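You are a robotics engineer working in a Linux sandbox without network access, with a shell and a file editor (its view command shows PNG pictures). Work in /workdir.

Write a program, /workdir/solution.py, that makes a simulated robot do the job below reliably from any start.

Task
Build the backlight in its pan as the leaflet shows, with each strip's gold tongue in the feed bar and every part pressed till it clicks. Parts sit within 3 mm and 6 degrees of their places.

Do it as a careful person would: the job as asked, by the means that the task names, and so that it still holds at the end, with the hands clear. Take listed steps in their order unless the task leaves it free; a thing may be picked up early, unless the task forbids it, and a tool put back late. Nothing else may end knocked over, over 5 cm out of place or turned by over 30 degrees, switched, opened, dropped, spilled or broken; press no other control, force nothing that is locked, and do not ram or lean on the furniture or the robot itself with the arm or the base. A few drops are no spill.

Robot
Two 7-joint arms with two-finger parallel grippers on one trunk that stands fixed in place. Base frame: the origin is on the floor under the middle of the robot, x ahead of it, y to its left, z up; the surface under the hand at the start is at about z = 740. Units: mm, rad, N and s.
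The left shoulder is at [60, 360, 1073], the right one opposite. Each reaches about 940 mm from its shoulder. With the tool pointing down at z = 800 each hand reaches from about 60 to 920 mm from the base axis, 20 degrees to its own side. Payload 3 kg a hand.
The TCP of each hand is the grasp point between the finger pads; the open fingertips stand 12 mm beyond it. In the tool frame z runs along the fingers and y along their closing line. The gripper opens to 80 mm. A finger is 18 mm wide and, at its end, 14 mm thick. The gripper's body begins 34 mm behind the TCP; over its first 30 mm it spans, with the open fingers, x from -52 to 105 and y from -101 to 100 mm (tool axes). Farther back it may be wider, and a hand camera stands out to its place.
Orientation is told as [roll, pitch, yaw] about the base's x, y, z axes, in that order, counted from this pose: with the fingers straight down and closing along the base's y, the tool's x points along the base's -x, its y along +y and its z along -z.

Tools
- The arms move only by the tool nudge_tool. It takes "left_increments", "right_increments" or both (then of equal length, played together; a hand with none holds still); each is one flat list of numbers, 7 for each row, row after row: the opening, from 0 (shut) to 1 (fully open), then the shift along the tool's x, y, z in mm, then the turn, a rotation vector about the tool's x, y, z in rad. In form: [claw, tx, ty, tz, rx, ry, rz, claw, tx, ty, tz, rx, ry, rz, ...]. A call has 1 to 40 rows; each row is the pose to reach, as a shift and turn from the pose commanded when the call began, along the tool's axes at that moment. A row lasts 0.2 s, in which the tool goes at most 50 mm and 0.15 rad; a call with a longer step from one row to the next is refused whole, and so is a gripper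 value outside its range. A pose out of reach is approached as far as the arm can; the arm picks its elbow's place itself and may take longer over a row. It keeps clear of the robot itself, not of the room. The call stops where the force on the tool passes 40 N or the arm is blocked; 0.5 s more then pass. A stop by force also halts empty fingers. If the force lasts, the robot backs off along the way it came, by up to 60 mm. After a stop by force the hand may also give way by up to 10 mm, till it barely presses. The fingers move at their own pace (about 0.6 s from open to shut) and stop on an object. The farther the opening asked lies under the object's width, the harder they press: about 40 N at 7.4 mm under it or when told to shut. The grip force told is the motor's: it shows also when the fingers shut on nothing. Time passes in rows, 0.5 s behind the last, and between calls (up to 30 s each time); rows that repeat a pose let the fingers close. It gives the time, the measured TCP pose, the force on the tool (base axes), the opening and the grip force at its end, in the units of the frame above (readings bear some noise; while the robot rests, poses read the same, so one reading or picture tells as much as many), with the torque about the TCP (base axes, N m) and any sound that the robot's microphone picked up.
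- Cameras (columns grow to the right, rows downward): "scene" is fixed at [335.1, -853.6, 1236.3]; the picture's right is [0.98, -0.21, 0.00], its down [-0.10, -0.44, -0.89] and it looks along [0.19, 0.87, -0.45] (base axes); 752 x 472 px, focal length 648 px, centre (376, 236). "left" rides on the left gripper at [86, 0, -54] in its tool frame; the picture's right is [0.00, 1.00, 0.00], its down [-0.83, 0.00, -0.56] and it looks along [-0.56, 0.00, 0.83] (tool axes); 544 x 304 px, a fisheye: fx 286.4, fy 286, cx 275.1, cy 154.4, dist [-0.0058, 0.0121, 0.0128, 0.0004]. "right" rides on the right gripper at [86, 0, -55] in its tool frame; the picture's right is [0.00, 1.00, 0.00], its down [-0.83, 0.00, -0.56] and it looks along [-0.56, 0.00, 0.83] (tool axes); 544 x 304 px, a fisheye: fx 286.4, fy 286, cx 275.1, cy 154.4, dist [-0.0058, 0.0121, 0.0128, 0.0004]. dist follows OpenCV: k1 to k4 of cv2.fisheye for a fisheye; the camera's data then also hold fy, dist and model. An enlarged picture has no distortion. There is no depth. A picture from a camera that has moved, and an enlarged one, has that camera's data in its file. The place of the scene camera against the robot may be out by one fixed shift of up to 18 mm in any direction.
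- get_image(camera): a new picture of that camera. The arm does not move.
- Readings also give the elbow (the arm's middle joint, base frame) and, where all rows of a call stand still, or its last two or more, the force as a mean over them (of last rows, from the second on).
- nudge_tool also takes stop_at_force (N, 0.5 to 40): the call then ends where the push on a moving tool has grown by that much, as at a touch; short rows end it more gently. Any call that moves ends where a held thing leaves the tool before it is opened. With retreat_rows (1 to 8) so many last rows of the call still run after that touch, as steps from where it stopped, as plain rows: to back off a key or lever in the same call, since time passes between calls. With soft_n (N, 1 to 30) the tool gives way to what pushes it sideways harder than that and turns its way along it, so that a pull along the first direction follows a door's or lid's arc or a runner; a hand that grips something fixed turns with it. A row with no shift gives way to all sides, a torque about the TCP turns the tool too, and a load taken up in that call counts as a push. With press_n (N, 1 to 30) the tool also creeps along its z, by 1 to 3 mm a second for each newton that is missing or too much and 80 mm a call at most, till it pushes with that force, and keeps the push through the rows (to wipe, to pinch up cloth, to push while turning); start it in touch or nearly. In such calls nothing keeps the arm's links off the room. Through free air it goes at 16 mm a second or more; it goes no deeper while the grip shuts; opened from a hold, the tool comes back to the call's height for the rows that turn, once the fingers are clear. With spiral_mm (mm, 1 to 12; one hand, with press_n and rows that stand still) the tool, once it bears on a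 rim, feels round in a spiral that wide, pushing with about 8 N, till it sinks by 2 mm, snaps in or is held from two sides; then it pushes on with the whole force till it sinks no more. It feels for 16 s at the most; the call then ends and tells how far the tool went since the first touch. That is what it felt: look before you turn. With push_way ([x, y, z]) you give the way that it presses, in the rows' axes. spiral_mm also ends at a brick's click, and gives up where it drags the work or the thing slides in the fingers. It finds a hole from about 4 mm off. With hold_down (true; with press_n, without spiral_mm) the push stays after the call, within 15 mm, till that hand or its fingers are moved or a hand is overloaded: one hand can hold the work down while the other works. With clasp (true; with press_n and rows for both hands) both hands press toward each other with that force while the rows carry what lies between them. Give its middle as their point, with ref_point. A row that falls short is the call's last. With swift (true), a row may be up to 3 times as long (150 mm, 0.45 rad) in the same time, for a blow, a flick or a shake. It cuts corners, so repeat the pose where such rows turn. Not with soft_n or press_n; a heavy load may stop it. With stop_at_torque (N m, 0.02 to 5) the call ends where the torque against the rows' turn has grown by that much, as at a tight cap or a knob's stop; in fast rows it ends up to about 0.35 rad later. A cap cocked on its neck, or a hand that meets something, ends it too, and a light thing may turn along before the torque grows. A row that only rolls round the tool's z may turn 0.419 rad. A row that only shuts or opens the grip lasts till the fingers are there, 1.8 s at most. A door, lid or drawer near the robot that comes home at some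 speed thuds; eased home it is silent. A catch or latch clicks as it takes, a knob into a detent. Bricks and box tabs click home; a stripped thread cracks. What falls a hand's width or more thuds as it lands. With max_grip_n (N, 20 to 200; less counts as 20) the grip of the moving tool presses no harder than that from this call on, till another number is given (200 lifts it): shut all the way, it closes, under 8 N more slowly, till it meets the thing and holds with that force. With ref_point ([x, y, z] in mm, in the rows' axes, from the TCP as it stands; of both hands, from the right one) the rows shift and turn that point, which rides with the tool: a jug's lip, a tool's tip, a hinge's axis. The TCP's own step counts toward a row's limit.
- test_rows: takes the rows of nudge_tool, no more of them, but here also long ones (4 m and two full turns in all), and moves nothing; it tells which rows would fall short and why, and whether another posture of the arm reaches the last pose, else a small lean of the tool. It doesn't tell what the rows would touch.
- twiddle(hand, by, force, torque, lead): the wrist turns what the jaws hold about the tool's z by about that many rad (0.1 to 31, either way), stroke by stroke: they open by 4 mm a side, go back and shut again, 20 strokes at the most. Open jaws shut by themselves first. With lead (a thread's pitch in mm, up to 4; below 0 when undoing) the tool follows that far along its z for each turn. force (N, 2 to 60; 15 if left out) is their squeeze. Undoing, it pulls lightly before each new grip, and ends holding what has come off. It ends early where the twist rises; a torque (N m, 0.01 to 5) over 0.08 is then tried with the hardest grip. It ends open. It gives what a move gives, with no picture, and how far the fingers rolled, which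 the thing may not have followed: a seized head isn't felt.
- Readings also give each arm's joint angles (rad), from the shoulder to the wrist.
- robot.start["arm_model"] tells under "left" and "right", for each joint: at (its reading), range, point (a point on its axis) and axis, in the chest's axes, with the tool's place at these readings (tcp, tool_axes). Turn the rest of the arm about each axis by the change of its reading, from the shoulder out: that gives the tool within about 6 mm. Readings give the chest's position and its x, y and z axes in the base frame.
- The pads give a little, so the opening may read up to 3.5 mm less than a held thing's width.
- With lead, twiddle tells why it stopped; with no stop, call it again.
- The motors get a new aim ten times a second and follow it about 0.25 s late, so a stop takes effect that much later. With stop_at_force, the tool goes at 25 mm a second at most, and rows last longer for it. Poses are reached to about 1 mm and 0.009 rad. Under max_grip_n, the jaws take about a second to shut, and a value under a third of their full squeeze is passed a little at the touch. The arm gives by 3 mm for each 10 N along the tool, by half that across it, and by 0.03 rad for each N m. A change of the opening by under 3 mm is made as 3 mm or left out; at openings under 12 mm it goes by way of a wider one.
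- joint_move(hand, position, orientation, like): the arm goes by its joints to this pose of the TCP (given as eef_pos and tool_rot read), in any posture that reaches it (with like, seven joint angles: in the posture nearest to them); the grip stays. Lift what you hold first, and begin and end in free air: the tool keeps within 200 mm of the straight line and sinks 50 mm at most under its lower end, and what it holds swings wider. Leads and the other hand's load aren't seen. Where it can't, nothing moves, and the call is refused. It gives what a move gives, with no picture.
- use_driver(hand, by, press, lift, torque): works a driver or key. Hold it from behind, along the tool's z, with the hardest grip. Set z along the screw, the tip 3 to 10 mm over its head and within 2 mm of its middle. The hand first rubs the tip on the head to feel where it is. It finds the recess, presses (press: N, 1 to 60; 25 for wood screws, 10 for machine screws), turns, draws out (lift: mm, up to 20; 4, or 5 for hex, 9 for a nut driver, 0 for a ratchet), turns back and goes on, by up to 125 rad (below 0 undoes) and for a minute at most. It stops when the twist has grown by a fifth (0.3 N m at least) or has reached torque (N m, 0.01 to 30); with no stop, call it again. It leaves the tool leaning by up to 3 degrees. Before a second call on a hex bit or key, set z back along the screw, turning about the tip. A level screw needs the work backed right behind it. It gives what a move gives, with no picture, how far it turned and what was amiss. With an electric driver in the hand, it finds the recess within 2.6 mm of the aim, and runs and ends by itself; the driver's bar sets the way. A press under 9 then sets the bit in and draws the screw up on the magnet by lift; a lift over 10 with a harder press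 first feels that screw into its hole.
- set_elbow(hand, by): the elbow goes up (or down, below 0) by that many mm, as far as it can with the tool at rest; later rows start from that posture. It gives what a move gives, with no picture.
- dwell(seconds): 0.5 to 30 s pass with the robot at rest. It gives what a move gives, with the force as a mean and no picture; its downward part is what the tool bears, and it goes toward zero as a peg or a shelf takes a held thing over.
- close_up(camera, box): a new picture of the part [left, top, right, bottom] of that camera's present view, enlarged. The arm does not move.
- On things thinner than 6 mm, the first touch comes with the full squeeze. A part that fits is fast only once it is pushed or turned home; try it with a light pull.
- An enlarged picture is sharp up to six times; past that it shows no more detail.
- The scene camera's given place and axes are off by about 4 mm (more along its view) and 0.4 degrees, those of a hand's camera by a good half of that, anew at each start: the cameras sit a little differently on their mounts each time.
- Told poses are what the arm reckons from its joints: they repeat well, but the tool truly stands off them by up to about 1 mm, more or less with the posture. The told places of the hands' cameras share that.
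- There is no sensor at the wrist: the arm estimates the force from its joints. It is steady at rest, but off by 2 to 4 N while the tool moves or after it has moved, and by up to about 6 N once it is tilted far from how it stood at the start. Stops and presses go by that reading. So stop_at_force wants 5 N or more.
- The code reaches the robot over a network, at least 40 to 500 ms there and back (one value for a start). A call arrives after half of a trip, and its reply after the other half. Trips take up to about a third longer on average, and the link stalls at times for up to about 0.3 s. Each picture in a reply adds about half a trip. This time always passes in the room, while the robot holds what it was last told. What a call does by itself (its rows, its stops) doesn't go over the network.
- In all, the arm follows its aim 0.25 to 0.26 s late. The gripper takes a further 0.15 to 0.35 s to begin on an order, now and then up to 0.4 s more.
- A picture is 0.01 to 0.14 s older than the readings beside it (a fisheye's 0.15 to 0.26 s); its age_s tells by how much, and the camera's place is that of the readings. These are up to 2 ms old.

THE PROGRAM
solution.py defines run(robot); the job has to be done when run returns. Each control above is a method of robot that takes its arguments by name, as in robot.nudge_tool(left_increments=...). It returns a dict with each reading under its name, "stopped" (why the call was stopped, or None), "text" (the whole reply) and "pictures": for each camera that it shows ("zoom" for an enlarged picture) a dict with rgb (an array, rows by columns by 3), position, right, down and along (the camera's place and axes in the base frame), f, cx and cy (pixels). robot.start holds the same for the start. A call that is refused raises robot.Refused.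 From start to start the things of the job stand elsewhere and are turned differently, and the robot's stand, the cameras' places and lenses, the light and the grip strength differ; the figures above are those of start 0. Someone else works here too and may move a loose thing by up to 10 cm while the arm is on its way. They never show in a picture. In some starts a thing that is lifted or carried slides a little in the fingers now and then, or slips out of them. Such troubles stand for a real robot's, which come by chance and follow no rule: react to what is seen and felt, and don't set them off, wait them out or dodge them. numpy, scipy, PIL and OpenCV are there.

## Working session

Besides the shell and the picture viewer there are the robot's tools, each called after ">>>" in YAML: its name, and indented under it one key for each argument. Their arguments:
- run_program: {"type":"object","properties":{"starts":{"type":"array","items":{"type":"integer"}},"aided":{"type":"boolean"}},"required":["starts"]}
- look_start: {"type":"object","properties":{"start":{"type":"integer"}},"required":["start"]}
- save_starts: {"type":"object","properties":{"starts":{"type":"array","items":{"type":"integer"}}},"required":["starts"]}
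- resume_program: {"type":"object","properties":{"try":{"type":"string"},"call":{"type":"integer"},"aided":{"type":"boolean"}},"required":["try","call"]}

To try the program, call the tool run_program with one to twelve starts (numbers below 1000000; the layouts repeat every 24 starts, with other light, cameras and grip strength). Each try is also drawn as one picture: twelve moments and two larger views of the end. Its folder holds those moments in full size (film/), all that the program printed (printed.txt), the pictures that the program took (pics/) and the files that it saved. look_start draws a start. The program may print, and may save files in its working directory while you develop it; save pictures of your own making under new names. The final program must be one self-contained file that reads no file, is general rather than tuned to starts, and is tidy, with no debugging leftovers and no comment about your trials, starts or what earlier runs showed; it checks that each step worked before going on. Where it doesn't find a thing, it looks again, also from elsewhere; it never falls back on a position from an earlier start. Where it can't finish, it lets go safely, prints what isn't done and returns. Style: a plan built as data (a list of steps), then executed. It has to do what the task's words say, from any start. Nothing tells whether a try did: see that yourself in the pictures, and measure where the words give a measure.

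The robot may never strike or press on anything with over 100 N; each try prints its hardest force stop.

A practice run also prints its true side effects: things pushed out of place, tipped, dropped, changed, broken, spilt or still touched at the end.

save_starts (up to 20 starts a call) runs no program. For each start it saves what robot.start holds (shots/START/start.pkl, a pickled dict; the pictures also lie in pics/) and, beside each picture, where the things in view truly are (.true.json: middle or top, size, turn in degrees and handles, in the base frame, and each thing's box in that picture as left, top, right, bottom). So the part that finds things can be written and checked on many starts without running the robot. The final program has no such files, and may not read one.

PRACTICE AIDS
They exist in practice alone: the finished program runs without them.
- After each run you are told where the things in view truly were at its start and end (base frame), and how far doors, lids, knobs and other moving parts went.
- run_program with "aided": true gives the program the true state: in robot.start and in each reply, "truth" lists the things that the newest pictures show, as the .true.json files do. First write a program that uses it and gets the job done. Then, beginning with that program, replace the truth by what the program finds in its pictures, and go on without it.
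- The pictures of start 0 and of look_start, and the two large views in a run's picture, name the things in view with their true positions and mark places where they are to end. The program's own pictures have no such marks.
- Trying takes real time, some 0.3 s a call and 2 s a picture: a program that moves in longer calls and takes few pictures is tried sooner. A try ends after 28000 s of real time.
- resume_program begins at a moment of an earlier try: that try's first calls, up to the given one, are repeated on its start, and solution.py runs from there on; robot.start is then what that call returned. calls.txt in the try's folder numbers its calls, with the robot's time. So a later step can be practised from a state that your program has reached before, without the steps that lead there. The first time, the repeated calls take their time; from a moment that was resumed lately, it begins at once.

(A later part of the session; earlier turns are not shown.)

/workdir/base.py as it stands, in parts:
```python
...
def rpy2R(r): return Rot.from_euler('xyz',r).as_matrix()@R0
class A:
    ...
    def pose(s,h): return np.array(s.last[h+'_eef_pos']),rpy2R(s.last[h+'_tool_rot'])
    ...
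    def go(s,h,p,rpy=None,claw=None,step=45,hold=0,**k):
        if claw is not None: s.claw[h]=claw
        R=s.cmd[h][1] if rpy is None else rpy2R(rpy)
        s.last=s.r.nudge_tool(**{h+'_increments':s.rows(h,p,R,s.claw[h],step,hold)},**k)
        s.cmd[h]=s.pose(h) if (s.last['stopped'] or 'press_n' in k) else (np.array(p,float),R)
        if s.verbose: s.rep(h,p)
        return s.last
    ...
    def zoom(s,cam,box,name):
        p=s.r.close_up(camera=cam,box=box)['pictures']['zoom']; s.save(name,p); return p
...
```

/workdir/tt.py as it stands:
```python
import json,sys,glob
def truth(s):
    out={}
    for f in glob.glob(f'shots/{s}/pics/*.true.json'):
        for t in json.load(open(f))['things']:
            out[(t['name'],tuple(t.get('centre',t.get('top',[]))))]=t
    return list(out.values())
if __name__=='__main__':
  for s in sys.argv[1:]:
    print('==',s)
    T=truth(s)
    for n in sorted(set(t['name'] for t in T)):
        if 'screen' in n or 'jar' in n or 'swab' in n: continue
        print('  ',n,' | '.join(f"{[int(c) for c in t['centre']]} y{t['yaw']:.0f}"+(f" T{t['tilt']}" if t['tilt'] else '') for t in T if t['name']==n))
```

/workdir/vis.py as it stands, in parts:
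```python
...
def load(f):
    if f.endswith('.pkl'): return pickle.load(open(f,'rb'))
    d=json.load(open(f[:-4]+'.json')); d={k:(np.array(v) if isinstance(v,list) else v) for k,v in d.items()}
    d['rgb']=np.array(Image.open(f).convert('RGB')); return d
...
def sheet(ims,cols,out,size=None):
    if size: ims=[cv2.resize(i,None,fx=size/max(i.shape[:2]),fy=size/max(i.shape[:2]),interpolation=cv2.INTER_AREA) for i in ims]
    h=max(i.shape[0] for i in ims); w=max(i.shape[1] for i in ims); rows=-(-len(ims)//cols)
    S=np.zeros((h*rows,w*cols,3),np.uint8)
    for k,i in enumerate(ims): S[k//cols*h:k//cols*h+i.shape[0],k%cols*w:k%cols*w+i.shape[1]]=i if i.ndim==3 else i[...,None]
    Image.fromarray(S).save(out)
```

View /workdir/pics/b.png

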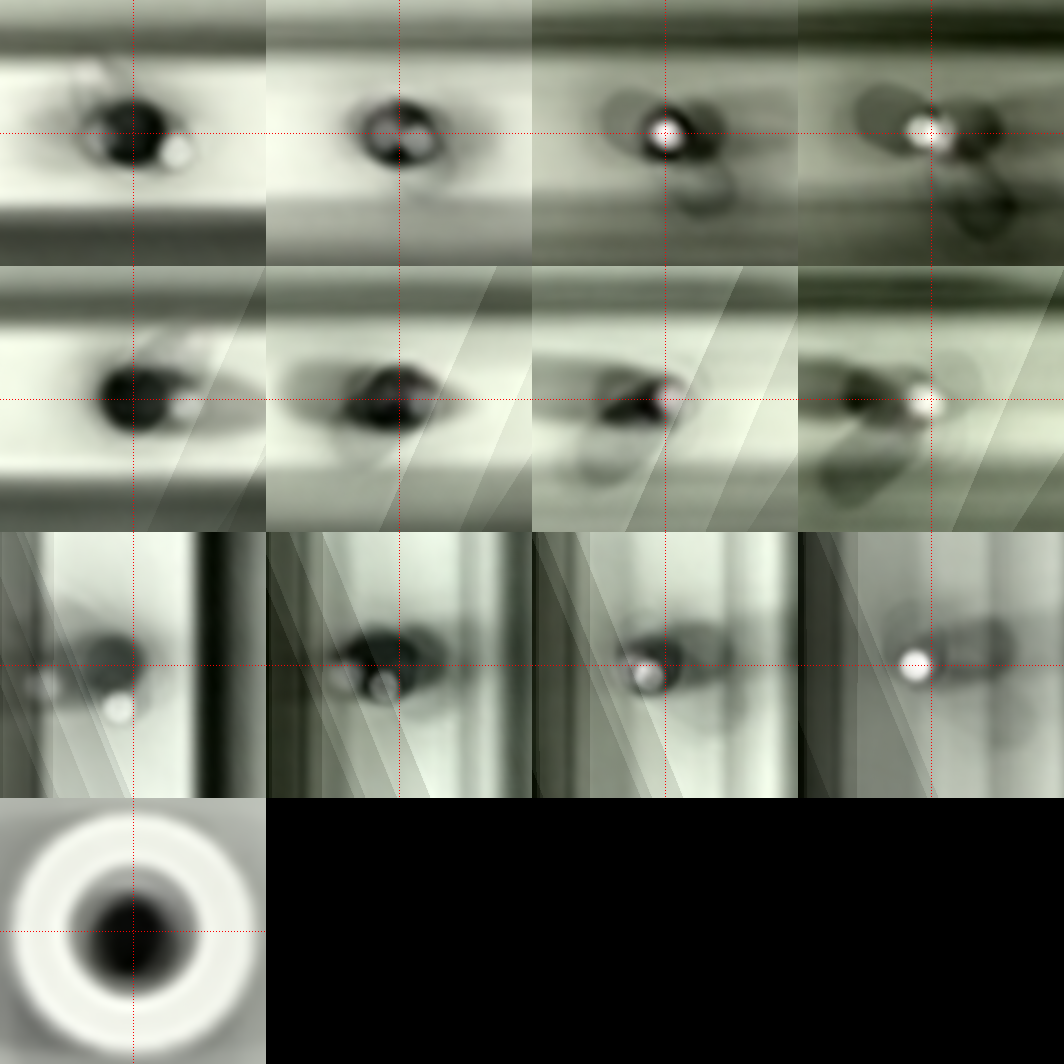

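```bash
cd /workdir
cat base.py > solution.py; cat >> solution.py <<'E'
def run(robot):
    a=A(robot); a.verbose=False
    P=np.array([585,-90,752.]); pi=np.pi
    a.go('right',[380,-400,1060],[0,0,0])
    def snd(): 
        return [l for l in a.last['text'].split('\n') if not any(k in l for k in('eef_pos','tool_rot','ft_','gripper_w','finger_f','joint','elbow','chest')) and not l.startswith('t:')]
    def short(h,tag):
        L=a.last; print(tag,np.round(np.array(L[h+'_eef_pos'])-P,1),L[h+'_ft_force'],L[h+'_ft_torque'],L[h+'_gripper_width'],L[h+'_finger_force'],snd())
    def job(name,h,p,y0,q,y1,w):
        p=np.array(p,float); q=P+q; up=np.array([0,0,1.])
        a.go(h,p+110*up,[0,0,y0],claw=(w+14)/80)
        a.go(h,p+25*up,hold=1); a.zoom(h,[110,0,440,304],name+'_pre')
        a.go(h,p,step=8,hold=2)
        a.go(h,p,claw=0,hold=3); short(h,name+' grip')
        a.go(h,p+45*up,step=15); a.zoom(h,[110,0,440,304],name+'_up')
        if 'pin' in name: a.zoom(h,[215,200,335,304],name+'_upz')
        a.go(h,[q[0],q[1],max(q[2]+25,p[2]+45)],[0,0,y1],step=30)
        a.go(h,q+11*up,step=10,hold=2); a.zoom(h,[110,0,440,304],name+'_hov')
        if 'pin' in name: a.zoom(h,[215,200,335,304],name+'_hovz')
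        a.go(h,q-3*up,step=2,stop_at_force=6); short(h,' touch')
        for f in (12,25):
            a.go(h,a.cmd[h][0],hold=6,press_n=f); short(h,' press%d'%f)
        a.zoom(h,[110,0,440,304],name+'_in')
        a.go(h,a.cmd[h][0],claw=(w+7)/80,hold=2); short(h,' open')
        a.cmd[h]=a.pose(h)
        a.go(h,q+70*up,[0,0,y1],step=20); a.zoom(h,[110,0,440,304],name+'_post')
    job('bar','left',[419,40,774.2],-pi/2,[0,126,17.7],0,18)
    job('strip0','left',[589-18,104,773.2],0,[24,16,20.5],-pi/2,16)
    a.go('left',[380,400,1000],[0,0,0])
    job('strip1','right',[589+18,-284,773.2],0,[-24,16,20.5],pi/2,16)
    job('pin','right',[434,-83,771],0,[0,-5,12-7+19],0,13)
    job('rail','right',[587,-332,766.5],0,[0,-151.5,31.5],0,14)
E
```

```text
(no output)
```

>>> run_program:
  starts: [15]
  aided: true

```text
start 15: the program ran to its end; ended at 132 s after 89 calls; force stops 2, the hardest at 40 N; side effects: none; picture: runs/008_start15/film.png
truly, at the start (base frame, mm): green feed bar middle [419.0, 40.0, 769.0], turned 0.0 degrees; short light strip middle [589.0, 104.0, 768.0], turned 0.0 degrees; short light strip middle [589.0, 150.0, 768.0], turned -180.0 degrees; short light strip middle [589.0, 196.0, 768.0], turned 0.0 degrees; short light strip middle [589.0, -284.0, 768.0], turned -180.0 degrees; white support pin middle [384.0, -214.0, 763.0], turned -179.0 degrees; white support pin middle [411.0, -205.0, 763.0], turned -87.0 degrees; white support pin middle [456.0, -384.0, 763.0], turned 126.0 degrees; white support pin middle [434.0, -83.0, 763.0], turned 38.0 degrees; white support pin middle [461.0, -234.0, 763.0], turned 136.0 degrees; black end rail middle [587.0, -332.0, 758.0], turned -90.0 degrees; black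 end rail middle [587.0, -378.0, 758.0], turned -90.0 degrees; screen care caddy middle [602.0, 335.0, 755.0], turned -90.0 degrees; backlight pan middle [585.0, -90.0, 765.0], turned -90.0 degrees; green polish jar middle [422.0, 262.0, 769.0], turned -90.0 degrees; red screen brush middle [418.0, 322.0, 785.0], turned -90.0 degrees
truly, at the end (base frame, mm): green feed bar middle [585.0, 37.0, 766.0], turned 90.0 degrees; short light strip middle [610.0, -91.0, 769.0], turned -90.0 degrees; short light strip middle [589.0, 150.0, 768.0], turned -180.0 degrees; short light strip middle [589.0, 196.0, 768.0], turned 0.0 degrees; short light strip middle [562.0, -91.0, 768.0], turned -90.0 degrees; white support pin middle [384.0, -214.0, 763.0], turned -179.0 degrees; white support pin middle [411.0, -205.0, 763.0], turned -87.0 degrees; white support pin middle [456.0, -384.0, 763.0], turned 126.0 degrees; white support pin middle [586.0, -94.0, 769.0], turned 39.0 degrees; white support pin middle [461.0, -234.0, 763.0], turned 136.0 degrees; black end rail middle [588.0, -333.0, 758.0], turned -90.0 degrees; black end rail middle [587.0, -378.0, 758.0], turned -90.0 degrees; backlight pan middle [585.0, -89.0, 765.0], turned -90.0 degrees; green job board middle [657.0, -90.0, 752.0], turned -90.0 degrees; red screen brush middle [418.0, 322.0, 785.0], turned -90.0 degrees; blue screen spray middle [422.0, -440.0, 795.0], turned -90.0 degrees
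 changed by as much as was asked; the commanded pose now lies on the row's line, as far along as the tool got"]
 press12 [-24.1  16.7  21.7] [-0.3, -1.1, 10.8] [-0.02, -0.1, 0.1] 14.8 36.2 ['right_mean force: [-1.0, -1.45, 11.27]']
 press25 [-24.   17.   19.9] [-6.9, -4.8, 24.1] [-0.13, -0.26, 0.15] 14.8 36.5 ['right_mean force: [-6.35, -4.5, 22.96]', 'heard: snap']
 open [-24.2  16.8  19.9] [-1.1, -0.7, -0.5] [0.01, -0.25, 0.19] 22.8 0.1 ['right_mean force: [-0.93, -0.63, -0.49]']
pin grip [-151.     6.3   19. ] [-0.6, -2.4, -0.6] [0.39, -0.1, -0.04] 11.7 35.8 ['right_mean force: [-0.63, -2.3, -0.61]', 'stops so far: 1, the hardest at 40 N']
 touch [ 0.2 -4.4 24.1] [-0.7, -0.6, 0.5] [0.18, -0.12, -0.02] 11.7 35.9 ['stops so far: 1, the hardest at 40 N', "stopped in row 7 (right hand): the force on the tool changed by as much as was asked; the commanded pose now lies on the row's line, as far along as the tool got"]
 press12 [ 0.4 -4.4 24.1] [-6.4, -1.7, 13.5] [0.16, -0.02, -0.01] 11.7 36.3 ['right_mean force: [-5.85, -1.39, 11.9]', 'stops so far: 1, the hardest at 40 N']
 press25 [ 0.5 -4.4 24.1] [-10.5, -3.9, 24.7] [0.11, 0.03, -0.01] 11.7 35.7 ['right_mean force: [-10.36, -3.84, 23.72]', 'stops so far: 1, the hardest at 40 N']
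 open [ 0.6 -4.4 24.1] [-0.4, 0.0, -0.3] [0.07, -0.11, 0.01] 19.7 0.1 ['right_mean force: [-0.52, 0.05, -0.13]', 'stops so far: 1, the hardest at 40 N']
rail grip [   3.5 -242.1   12.4] [-0.8, -0.9, 0.2] [0.21, -0.15, 0.01] 13.3 36.2 ['right_mean force: [-7.95, -1.03, 22.53]', 'stops so far: 2, the hardest at 40 N', 'stopped in row 1 (right hand): the force on the tool passed its limit at 40 N (the readings are from after the stop); the commanded pose is now the measured one']
 touch [   0.3 -152.2   38.5] [0.5, -0.8, -1.4] [0.06, -0.17, 0.18] 0.0 25.7 ['stops so far: 2, the hardest at 40 N', "stopped in row 5 (right hand): the force on the tool changed by as much as was asked; the commanded pose now lies on the row's line, as far along as the tool got"]
 press12 [   0.5 -152.2   38.4] [-2.5, -1.5, 12.1] [0.04, -0.09, 0.15] 0.0 25.8 ['right_mean force: [-2.96, -1.68, 11.95]', 'stops so far: 2, the hardest at 40 N']
 press25 [   0.6 -152.2   38.3] [-7.3, -2.8, 25.6] [0.02, 0.12, 0.15] 0.0 25.9 ['right_mean force: [-6.88, -2.68, 23.91]', 'stops so far: 2, the hardest at 40 N']
 open [   0.7 -152.    37.3] [0.5, -0.4, -2.2] [0.08, -0.1, 0.04] 21.1 0.1 ['right_mean force: [-0.1, -1.04, -1.05]', 'stops so far: 2, the hardest at 40 N']
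```

```bash
cd /workdir; head -12 runs/008_start15/printed.txt | sed "s/'[a-z]*_mean force[^']*'//; s/the force on the tool changed.*got/TOUCH/"; python3 - <<'E'
from vis import *
d='runs/008_start15/'
sheet([load(d+n+'.pkl')['rgb'][::-1,::-1] for n in 'bar_up bar_hov bar_in bar_post strip0_up strip0_hov strip0_in strip1_post pin_upz pin_hovz pin_in rail_up'.split()],4,'pics/b.png',400)
E
```

```text
bar grip [-166.3  130.2   22.1] [0.5, -0.1, 0.0] [0.03, 0.06, 0.07] 16.8 35.9 []
 touch [  0.2 125.9  19.2] [-0.2, 0.2, 0.6] [0.07, 0.01, -0.07] 16.8 36.2 ["stopped in row 7 (left hand): TOUCH"]
 press12 [  0.3 125.7  18.9] [-3.2, 3.2, 11.9] [0.21, 0.04, -0.08] 16.8 36.0 []
 press25 [  0.5 125.5  18.8] [-8.1, 6.3, 24.8] [0.37, 0.16, -0.02] 16.8 35.9 []
 open [  0.4 123.2  19.6] [0.2, -2.8, 4.2] [-0.08, 0.07, 0.05] 24.1 0.1 []
strip0 grip [-13.7 196.5  12.2] [-1.6, 1.8, 10.2] [0.17, -0.02, -0.08] 14.8 36.3 []
 touch [22.8 18.6 17.7] [0.6, 0.1, 1.2] [-0.32, 0.04, -0.02] 14.8 36.0 ["stopped in row 3 (left hand): TOUCH"]
 press12 [23.4 17.5 16.1] [-2.8, 0.3, 13.0] [0.06, -0.05, 0.03] 14.8 35.9 []
 press25 [23.4 17.5 16.1] [-7.5, 4.1, 24.7] [0.11, 0.02, 0.02] 14.8 36.1 []
 open [23.4 17.5 16.1] [0.4, 0.4, 1.5] [0.01, 0.08, -0.09] 22.8 0.1 []
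strip1 grip [  21.5 -194.3   21.3] [-0.9, -1.6, -1.6] [0.14, -0.13, 0.17] 14.8 36.0 []
 touch [-24.5  16.3  22. ] [1.3, 0.1, -0.6] [0.02, -0.05, 0.13] 14.8 35.8 ["stopped in row 7 (right hand): TOUCH"]
```

View /workdir/pics/b.png

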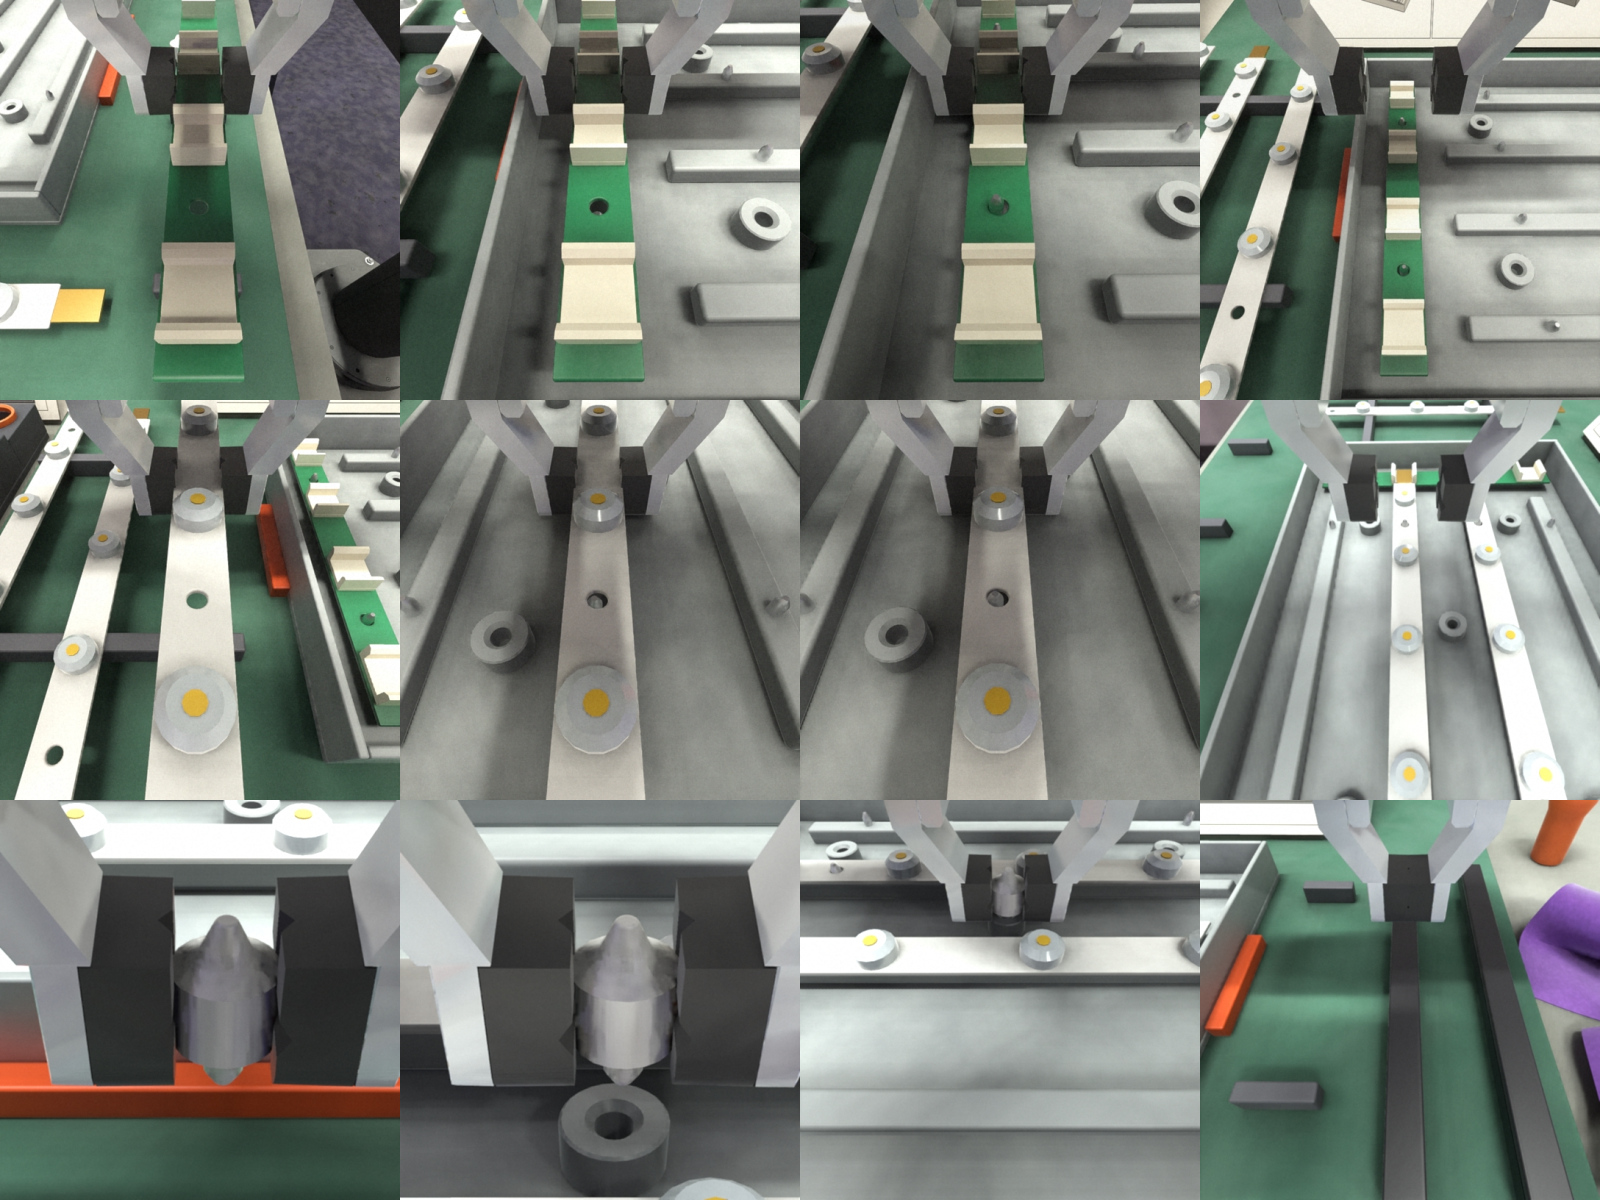

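```bash
cd /workdir; python3 - <<'E'
s=open('base.py').read()
s=s.replace("        s.cmd[h]=s.pose(h) if (s.last['stopped'] or 'press_n' in k) else (np.array(p,float),R)\n",
"""        st=s.last['stopped']
        if st and 'line' in s.last['text']:
            p0=s.cmd[h][0]; u=np.array(p,float)-p0; u/=np.linalg.norm(u); s.cmd[h]=(p0+u*(u@(s.pose(h)[0]-p0)),R)
        elif st: s.cmd[h]=s.pose(h)
        else: s.cmd[h]=(np.array(p,float),R)
        if 'heard' in s.last['text']: print('   HEARD',s.last.get('heard'))
""")
s+='''
def short(a,h,tag,P):
    L=a.last; print(tag,np.round(np.array(L[h+'_eef_pos'])-P,1),L[h+'_ft_force'],L[h+'_gripper_width'],L[h+'_finger_force'],(L['stopped'] or '')[:60])
'''
open('base.py','w').write(s)
E
cat base.py > solution.py; cat >> solution.py <<'E'
def run(robot):
    a=A(robot); a.verbose=False
    P=np.array([585,-90,752.]); pi=np.pi
    a.go('right',[380,-400,1060],[0,0,0])
    def job(name,h,p,y0,q,y1,w):
        p=np.array(p,float); q=P+q; up=np.array([0,0,1.])
        a.go(h,p+110*up,[0,0,y0],claw=(w+14)/80)
        a.go(h,p+25*up,hold=1); a.zoom(h,[110,0,440,304],name+'_pre')
        a.go(h,p,step=8,hold=2)
        a.go(h,p,claw=0,hold=3); short(a,h,name+' grip',P)
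        a.go(h,p+45*up,step=15); a.zoom(h,[110,0,440,304],name+'_up')
        if 'pin' in name: a.zoom(h,[215,200,335,304],name+'_upz')
        a.go(h,[q[0],q[1],max(q[2]+25,p[2]+45)],[0,0,y1],step=30)
        a.go(h,q+11*up,step=10,hold=2); a.zoom(h,[110,0,440,304],name+'_hov')
        if 'pin' in name: a.zoom(h,[215,200,335,304],name+'_hovz')
        if name=='bar':
            a.go(h,q+3*up,step=2,stop_at_force=6); short(a,h,' low',P)
            a.go(h,a.cmd[h][0],claw=(w+2.5)/80); short(a,h,' open',P)
            a.go(h,q+15*up,step=5); a.go(h,q+15*up,claw=0)
        a.go(h,q-3*up,step=2,stop_at_force=6); short(a,h,' touch',P)
        a.go(h,q-12*up,step=.8,stop_at_force=25); short(a,h,' press',P)
        a.zoom(h,[110,0,440,304],name+'_in')
        if name!='bar':
            a.go(h,a.cmd[h][0]+4*up,step=1,stop_at_force=5); short(a,h,' pull',P)
            a.go(h,a.cmd[h][0],claw=(w+7)/80,hold=2); short(a,h,' open',P)
        a.go(h,q+70*up,[0,0,y1],step=20); a.zoom(h,[110,0,440,304],name+'_post')
    job('bar','left',[419,40,774.2],-pi/2,[0,126,17.7],0,18)
    job('strip0','left',[589-18,104,773.2],0,[24,16,20.5],-pi/2,16)
    job('strip2','left',[589+26,196,773.2],0,[72,-28,20.5],-pi/2,16)
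    a.go('left',[380,400,1000],[0,0,0])
    job('strip1','right',[589+18,-284,773.2],0,[-24,16,20.5],pi/2,16)
    job('pin','right',[434,-83,773.7],0,[0,-5,26.7],0,13)
    job('rail','right',[587,-332,766.5],0,[0,-151.5,31.5],0,14)
    R=rpy2R((0,.6,0)); a.go('right',P+(20,0,260)-R@[86,0,-54],(0,.6,0),claw=1,hold=2); a.zoom('right',[90,0,460,304],'end')
E
```

```text
(no output)
```

>>> run_program:
  starts: [15]
  aided: true

```text
start 15: the program ran to its end; ended at 169 s after 110 calls; force stops 0; side effects: none; picture: runs/009_start15/film.png
truly, at the start (base frame, mm): green feed bar middle [419.0, 40.0, 769.0], turned 0.0 degrees; short light strip middle [589.0, 104.0, 768.0], turned 0.0 degrees; short light strip middle [589.0, 150.0, 768.0], turned -180.0 degrees; short light strip middle [589.0, 196.0, 768.0], turned 0.0 degrees; short light strip middle [589.0, -284.0, 768.0], turned -180.0 degrees; white support pin middle [384.0, -214.0, 763.0], turned -179.0 degrees; white support pin middle [411.0, -205.0, 763.0], turned -87.0 degrees; white support pin middle [456.0, -384.0, 763.0], turned 126.0 degrees; white support pin middle [434.0, -83.0, 763.0], turned 38.0 degrees; white support pin middle [461.0, -234.0, 763.0], turned 136.0 degrees; black end rail middle [587.0, -332.0, 758.0], turned -90.0 degrees; black end rail middle [587.0, -378.0, 758.0], turned -90.0 degrees; screen care caddy middle [602.0, 335.0, 755.0], turned -90.0 degrees; backlight pan middle [585.0, -90.0, 765.0], turned -90.0 degrees; green polish jar middle [422.0, 262.0, 769.0], turned -90.0 degrees; red screen brush middle [418.0, 322.0, 785.0], turned -90.0 degrees
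truly, at the end (base frame, mm): green feed bar middle [585.0, 36.0, 765.0], turned 90.0 degrees; short light strip middle [609.0, -92.0, 768.0], turned -90.0 degrees; short light strip middle [589.0, 150.0, 768.0], turned -180.0 degrees; short light strip middle [657.0, -92.0, 768.0], turned -90.0 degrees; short light strip middle [561.0, -92.0, 768.0], turned -90.0 degrees; white support pin middle [384.0, -214.0, 763.0], turned -179.0 degrees; white support pin middle [411.0, -205.0, 763.0], turned -87.0 degrees; white support pin middle [456.0, -384.0, 763.0], turned 126.0 degrees; white support pin middle [585.0, -95.0, 769.0], turned 40.0 degrees; white support pin middle [461.0, -234.0, 763.0], turned 136.0 degrees; black end rail middle [585.0, -242.0, 777.0], turned -90.0 degrees; black end rail middle [587.0, -378.0, 758.0], turned -90.0 degrees; backlight pan middle [585.0, -90.0, 765.0], turned -90.0 degrees; green job board middle [657.0, -90.0, 752.0], turned -90.0 degrees; backlight leaflet middle [832.0, -90.0, 885.0], turned -90.0 degrees; red screen brush middle [418.0, 322.0, 785.0], turned -90.0 degrees
   20.8] [1.2, 0.3, 0.3] 16.8 35.6 
 open [ -0.7 125.8  21.1] [-0.2, -0.6, 0.3] 20.7 0.0 
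 touch [  0.4 125.5  23. ] [0.7, 0.7, 0.8] 0.0 28.3 stopped in row 8 (left hand): the force on the tool changed 
   HEARD snap
 press [  0.2 125.5  21.9] [-2.0, 1.0, 2.9] 0.0 28.2 stopped in row 17 (left hand): the force on the tool changed
strip0 grip [-14.1 193.6  20.9] [0.3, -1.2, 0.3] 14.8 35.6 
 touch [23.7 16.6 22. ] [-0.1, 1.0, 0.7] 14.8 35.8 stopped in row 7 (left hand): the force on the tool changed 
   HEARD snap
 press [24.  16.7 20.6] [-2.3, 2.7, 2.6] 14.8 35.4 stopped in row 16 (left hand): the force on the tool changed
 pull [23.5 16.4 20.6] [0.0, 0.1, 1.4] 14.8 36.3 stopped in row 4 (left hand): the force on the tool changed 
 open [23.9 15.3 20.5] [0.2, 0.0, -0.3] 22.8 0.0 
strip2 grip [ 30.  285.5  21.4] [0.1, -0.6, 0.3] 14.8 35.9 
 touch [ 71.6 -27.9  22.3] [0.1, 0.5, -0.7] 14.8 35.7 stopped in row 6 (left hand): the force on the tool changed 
   HEARD snap
 press [ 71.7 -27.9  21. ] [-1.0, 0.8, 0.9] 14.8 36.4 stopped in row 17 (left hand): the force on the tool changed
 pull [ 71.9 -28.4  21.1] [-0.2, 0.1, -0.8] 14.8 35.5 stopped in row 4 (left hand): the force on the tool changed 
 open [ 70.3 -28.5  21.3] [-4.4, 2.2, 0.8] 22.1 0.1 
strip1 grip [  21.4 -194.3   21.1] [-0.7, -0.9, -0.4] 14.8 35.5 
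 touch [-24.   15.1  21.9] [1.0, -1.9, 1.4] 14.8 36.0 stopped in row 7 (right hand): the force on the tool changed
   HEARD snap
 press [-23.6  15.3  20. ] [0.0, -2.2, 1.0] 14.8 36.3 stopped in row 17 (right hand): the force on the tool change
 pull [-24.5  15.5  20.2] [-0.1, -0.7, -0.6] 14.8 35.5 stopped in row 4 (right hand): the force on the tool changed
 open [-24.5  15.5  20.2] [0.3, -0.6, -0.8] 22.8 0.0 
pin grip [-151.2    6.5   21.3] [-1.4, -1.4, 0.4] 11.6 36.2 
 touch [-0.3 -4.8 26.8] [-1.0, -1.5, -1.0] 11.4 35.8 stopped in row 7 (right hand): the force on the tool changed
 press [-0.3 -5.  24.3] [-6.9, -4.7, 20.8] 11.9 36.1 
 pull [-0.3 -5.  24.3] [-3.5, -2.8, 12.3] 11.9 36.1 
 open [-0.3 -4.6 25.3] [-0.2, 0.6, -0.1] 19.9 0.0 
rail grip [   1.6 -242.2   14.3] [-1.2, -1.2, -1.7] 13.1 35.9 
 touch [-1.000e-01 -1.518e+02  3.710e+01] [-0.1, -0.7, -1.0] 13.1 35.6 stopped in row 6 (right hand): the force on the tool changed
 press [   0.9 -152.    36.6] [0.5, 0.0, 0.9] 13.1 36.1 stopped in row 16 (right hand): the force on the tool change
 pull [  -0.7 -151.8   39.4] [1.2, -0.8, -1.2] 13.1 36.2 
 open [  -0.6 -151.8   39.4] [1.4, -0.9, -1.0] 21.1 0.0
```

```bash
cd /workdir; python3 - <<'E'
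from vis import *
d='runs/009_start15/'
sheet([load(d+n+'.pkl')['rgb'][::-1,::-1] for n in 'pin_upz pin_hovz rail_up rail_hov rail_in end'.split()],3,'pics/b.png',450)
E
cat base.py > solution.py; cat >> solution.py <<'E'
def run(robot):
    np.set_printoptions(suppress=True)
    robot.start=robot.dwell(seconds=.5)
    a=A(robot); a.verbose=False; h='right'
    P=np.array([585,-90,752.]); up=np.array([0,0,1.])
    for name,q in (('pin',P+[0,-5,39]),('rail',P+[0,-151.5,43])):
        a.go(h,q+50*up,[0,0,0],claw=0)
        a.go(h,q+8*up,step=15,hold=2)
        a.go(h,q-3*up,step=2,stop_at_force=6); short(a,h,' touch',P)
        for f in (12,18,25,30):
            a.go(h,q-15*up,step=.8,stop_at_force=f); short(a,h,' press%d'%f,P)
        a.zoom(h,[215,200,335,304],name+'_z')
        a.go(h,q+50*up)
E
```

```text
(no output)
```

>>> resume_program:
  try: "runs/009_start15"
  call: 110
  aided: true

```text
start 15: the program ran to its end; ended at 213 s after 19 calls; force stops 0; side effects: none; picture: runs/010_start15/film.png
truly, at the start (base frame, mm): green feed bar middle [419.0, 40.0, 769.0], turned 0.0 degrees; short light strip middle [589.0, 104.0, 768.0], turned 0.0 degrees; short light strip middle [589.0, 150.0, 768.0], turned -180.0 degrees; short light strip middle [589.0, 196.0, 768.0], turned 0.0 degrees; short light strip middle [589.0, -284.0, 768.0], turned -180.0 degrees; white support pin middle [384.0, -214.0, 763.0], turned -179.0 degrees; white support pin middle [411.0, -205.0, 763.0], turned -87.0 degrees; white support pin middle [456.0, -384.0, 763.0], turned 126.0 degrees; white support pin middle [434.0, -83.0, 763.0], turned 38.0 degrees; white support pin middle [461.0, -234.0, 763.0], turned 136.0 degrees; black end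 rail middle [587.0, -332.0, 758.0], turned -90.0 degrees; black end rail middle [587.0, -378.0, 758.0], turned -90.0 degrees; screen care caddy middle [602.0, 335.0, 755.0], turned -90.0 degrees; backlight pan middle [585.0, -90.0, 765.0], turned -90.0 degrees; green polish jar middle [422.0, 262.0, 769.0], turned -90.0 degrees; red screen brush middle [418.0, 322.0, 785.0], turned -90.0 degrees
truly, at the end (base frame, mm): green feed bar middle [585.0, 36.0, 765.0], turned 90.0 degrees; short light strip middle [609.0, -92.0, 768.0], turned -90.0 degrees; short light strip middle [589.0, 150.0, 768.0], turned -180.0 degrees; short light strip middle [657.0, -92.0, 768.0], turned -90.0 degrees; short light strip middle [561.0, -92.0, 768.0], turned -90.0 degrees; white support pin middle [384.0, -214.0, 763.0], turned -179.0 degrees; white support pin middle [411.0, -205.0, 763.0], turned -87.0 degrees; white support pin middle [456.0, -384.0, 763.0], turned 126.0 degrees; white support pin middle [585.0, -95.0, 768.0], turned 40.0 degrees; white support pin middle [461.0, -234.0, 763.0], turned 136.0 degrees; black end rail middle [585.0, -242.0, 776.0], turned -90.0 degrees; black end rail middle [587.0, -378.0, 758.0], turned -90.0 degrees; backlight pan middle [585.0, -90.0, 765.0], turned -90.0 degrees; green job board middle [657.0, -90.0, 752.0], turned -90.0 degrees; red screen brush middle [418.0, 322.0, 785.0], turned -90.0 degrees; blue screen spray middle [422.0, -440.0, 795.0], turned -90.0 degrees
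 touch [-0.4 -5.3 40.1] [0.8, -1.4, 0.3] 0.0 27.9 stopped in row 6 (right hand): the force on the tool changed
   HEARD snap
 press12 [ 0.  -5.2 39. ] [-0.6, -0.7, -1.0] 0.0 28.0 stopped in row 11 (right hand): the force on the tool change
 press18 [ 0.1 -5.1 39. ] [0.2, -0.9, -0.1] 0.0 28.3 stopped in row 12 (right hand): the force on the tool change
 press25 [-0.1 -5.2 39. ] [-0.8, -2.7, 1.8] 0.0 27.9 stopped in row 15 (right hand): the force on the tool change
 press30 [ 0.5 -4.8 39. ] [-1.6, -2.5, 3.3] 0.0 27.8 stopped in row 19 (right hand): the force on the tool change
 touch [   0.2 -151.2   43.7] [-0.8, -0.4, 0.1] 0.0 27.9 stopped in row 6 (right hand): the force on the tool changed
 press12 [   0.4 -151.2   43.7] [-1.0, -0.7, -0.2] 0.0 27.9 stopped in row 9 (right hand): the force on the tool changed
   HEARD snap
 press18 [   0.1 -151.4   42.2] [-1.3, -1.8, -1.0] 0.0 28.3 stopped in row 12 (right hand): the force on the tool change
 press25 [   0.1 -151.4   42.2] [-2.7, -1.8, 0.1] 0.0 28.1 stopped in row 13 (right hand): the force on the tool change
 press30 [   0.7 -151.6   42.3] [-1.8, -1.7, 3.3] 0.0 28.3 stopped in row 16 (right hand): the force on the tool change
```

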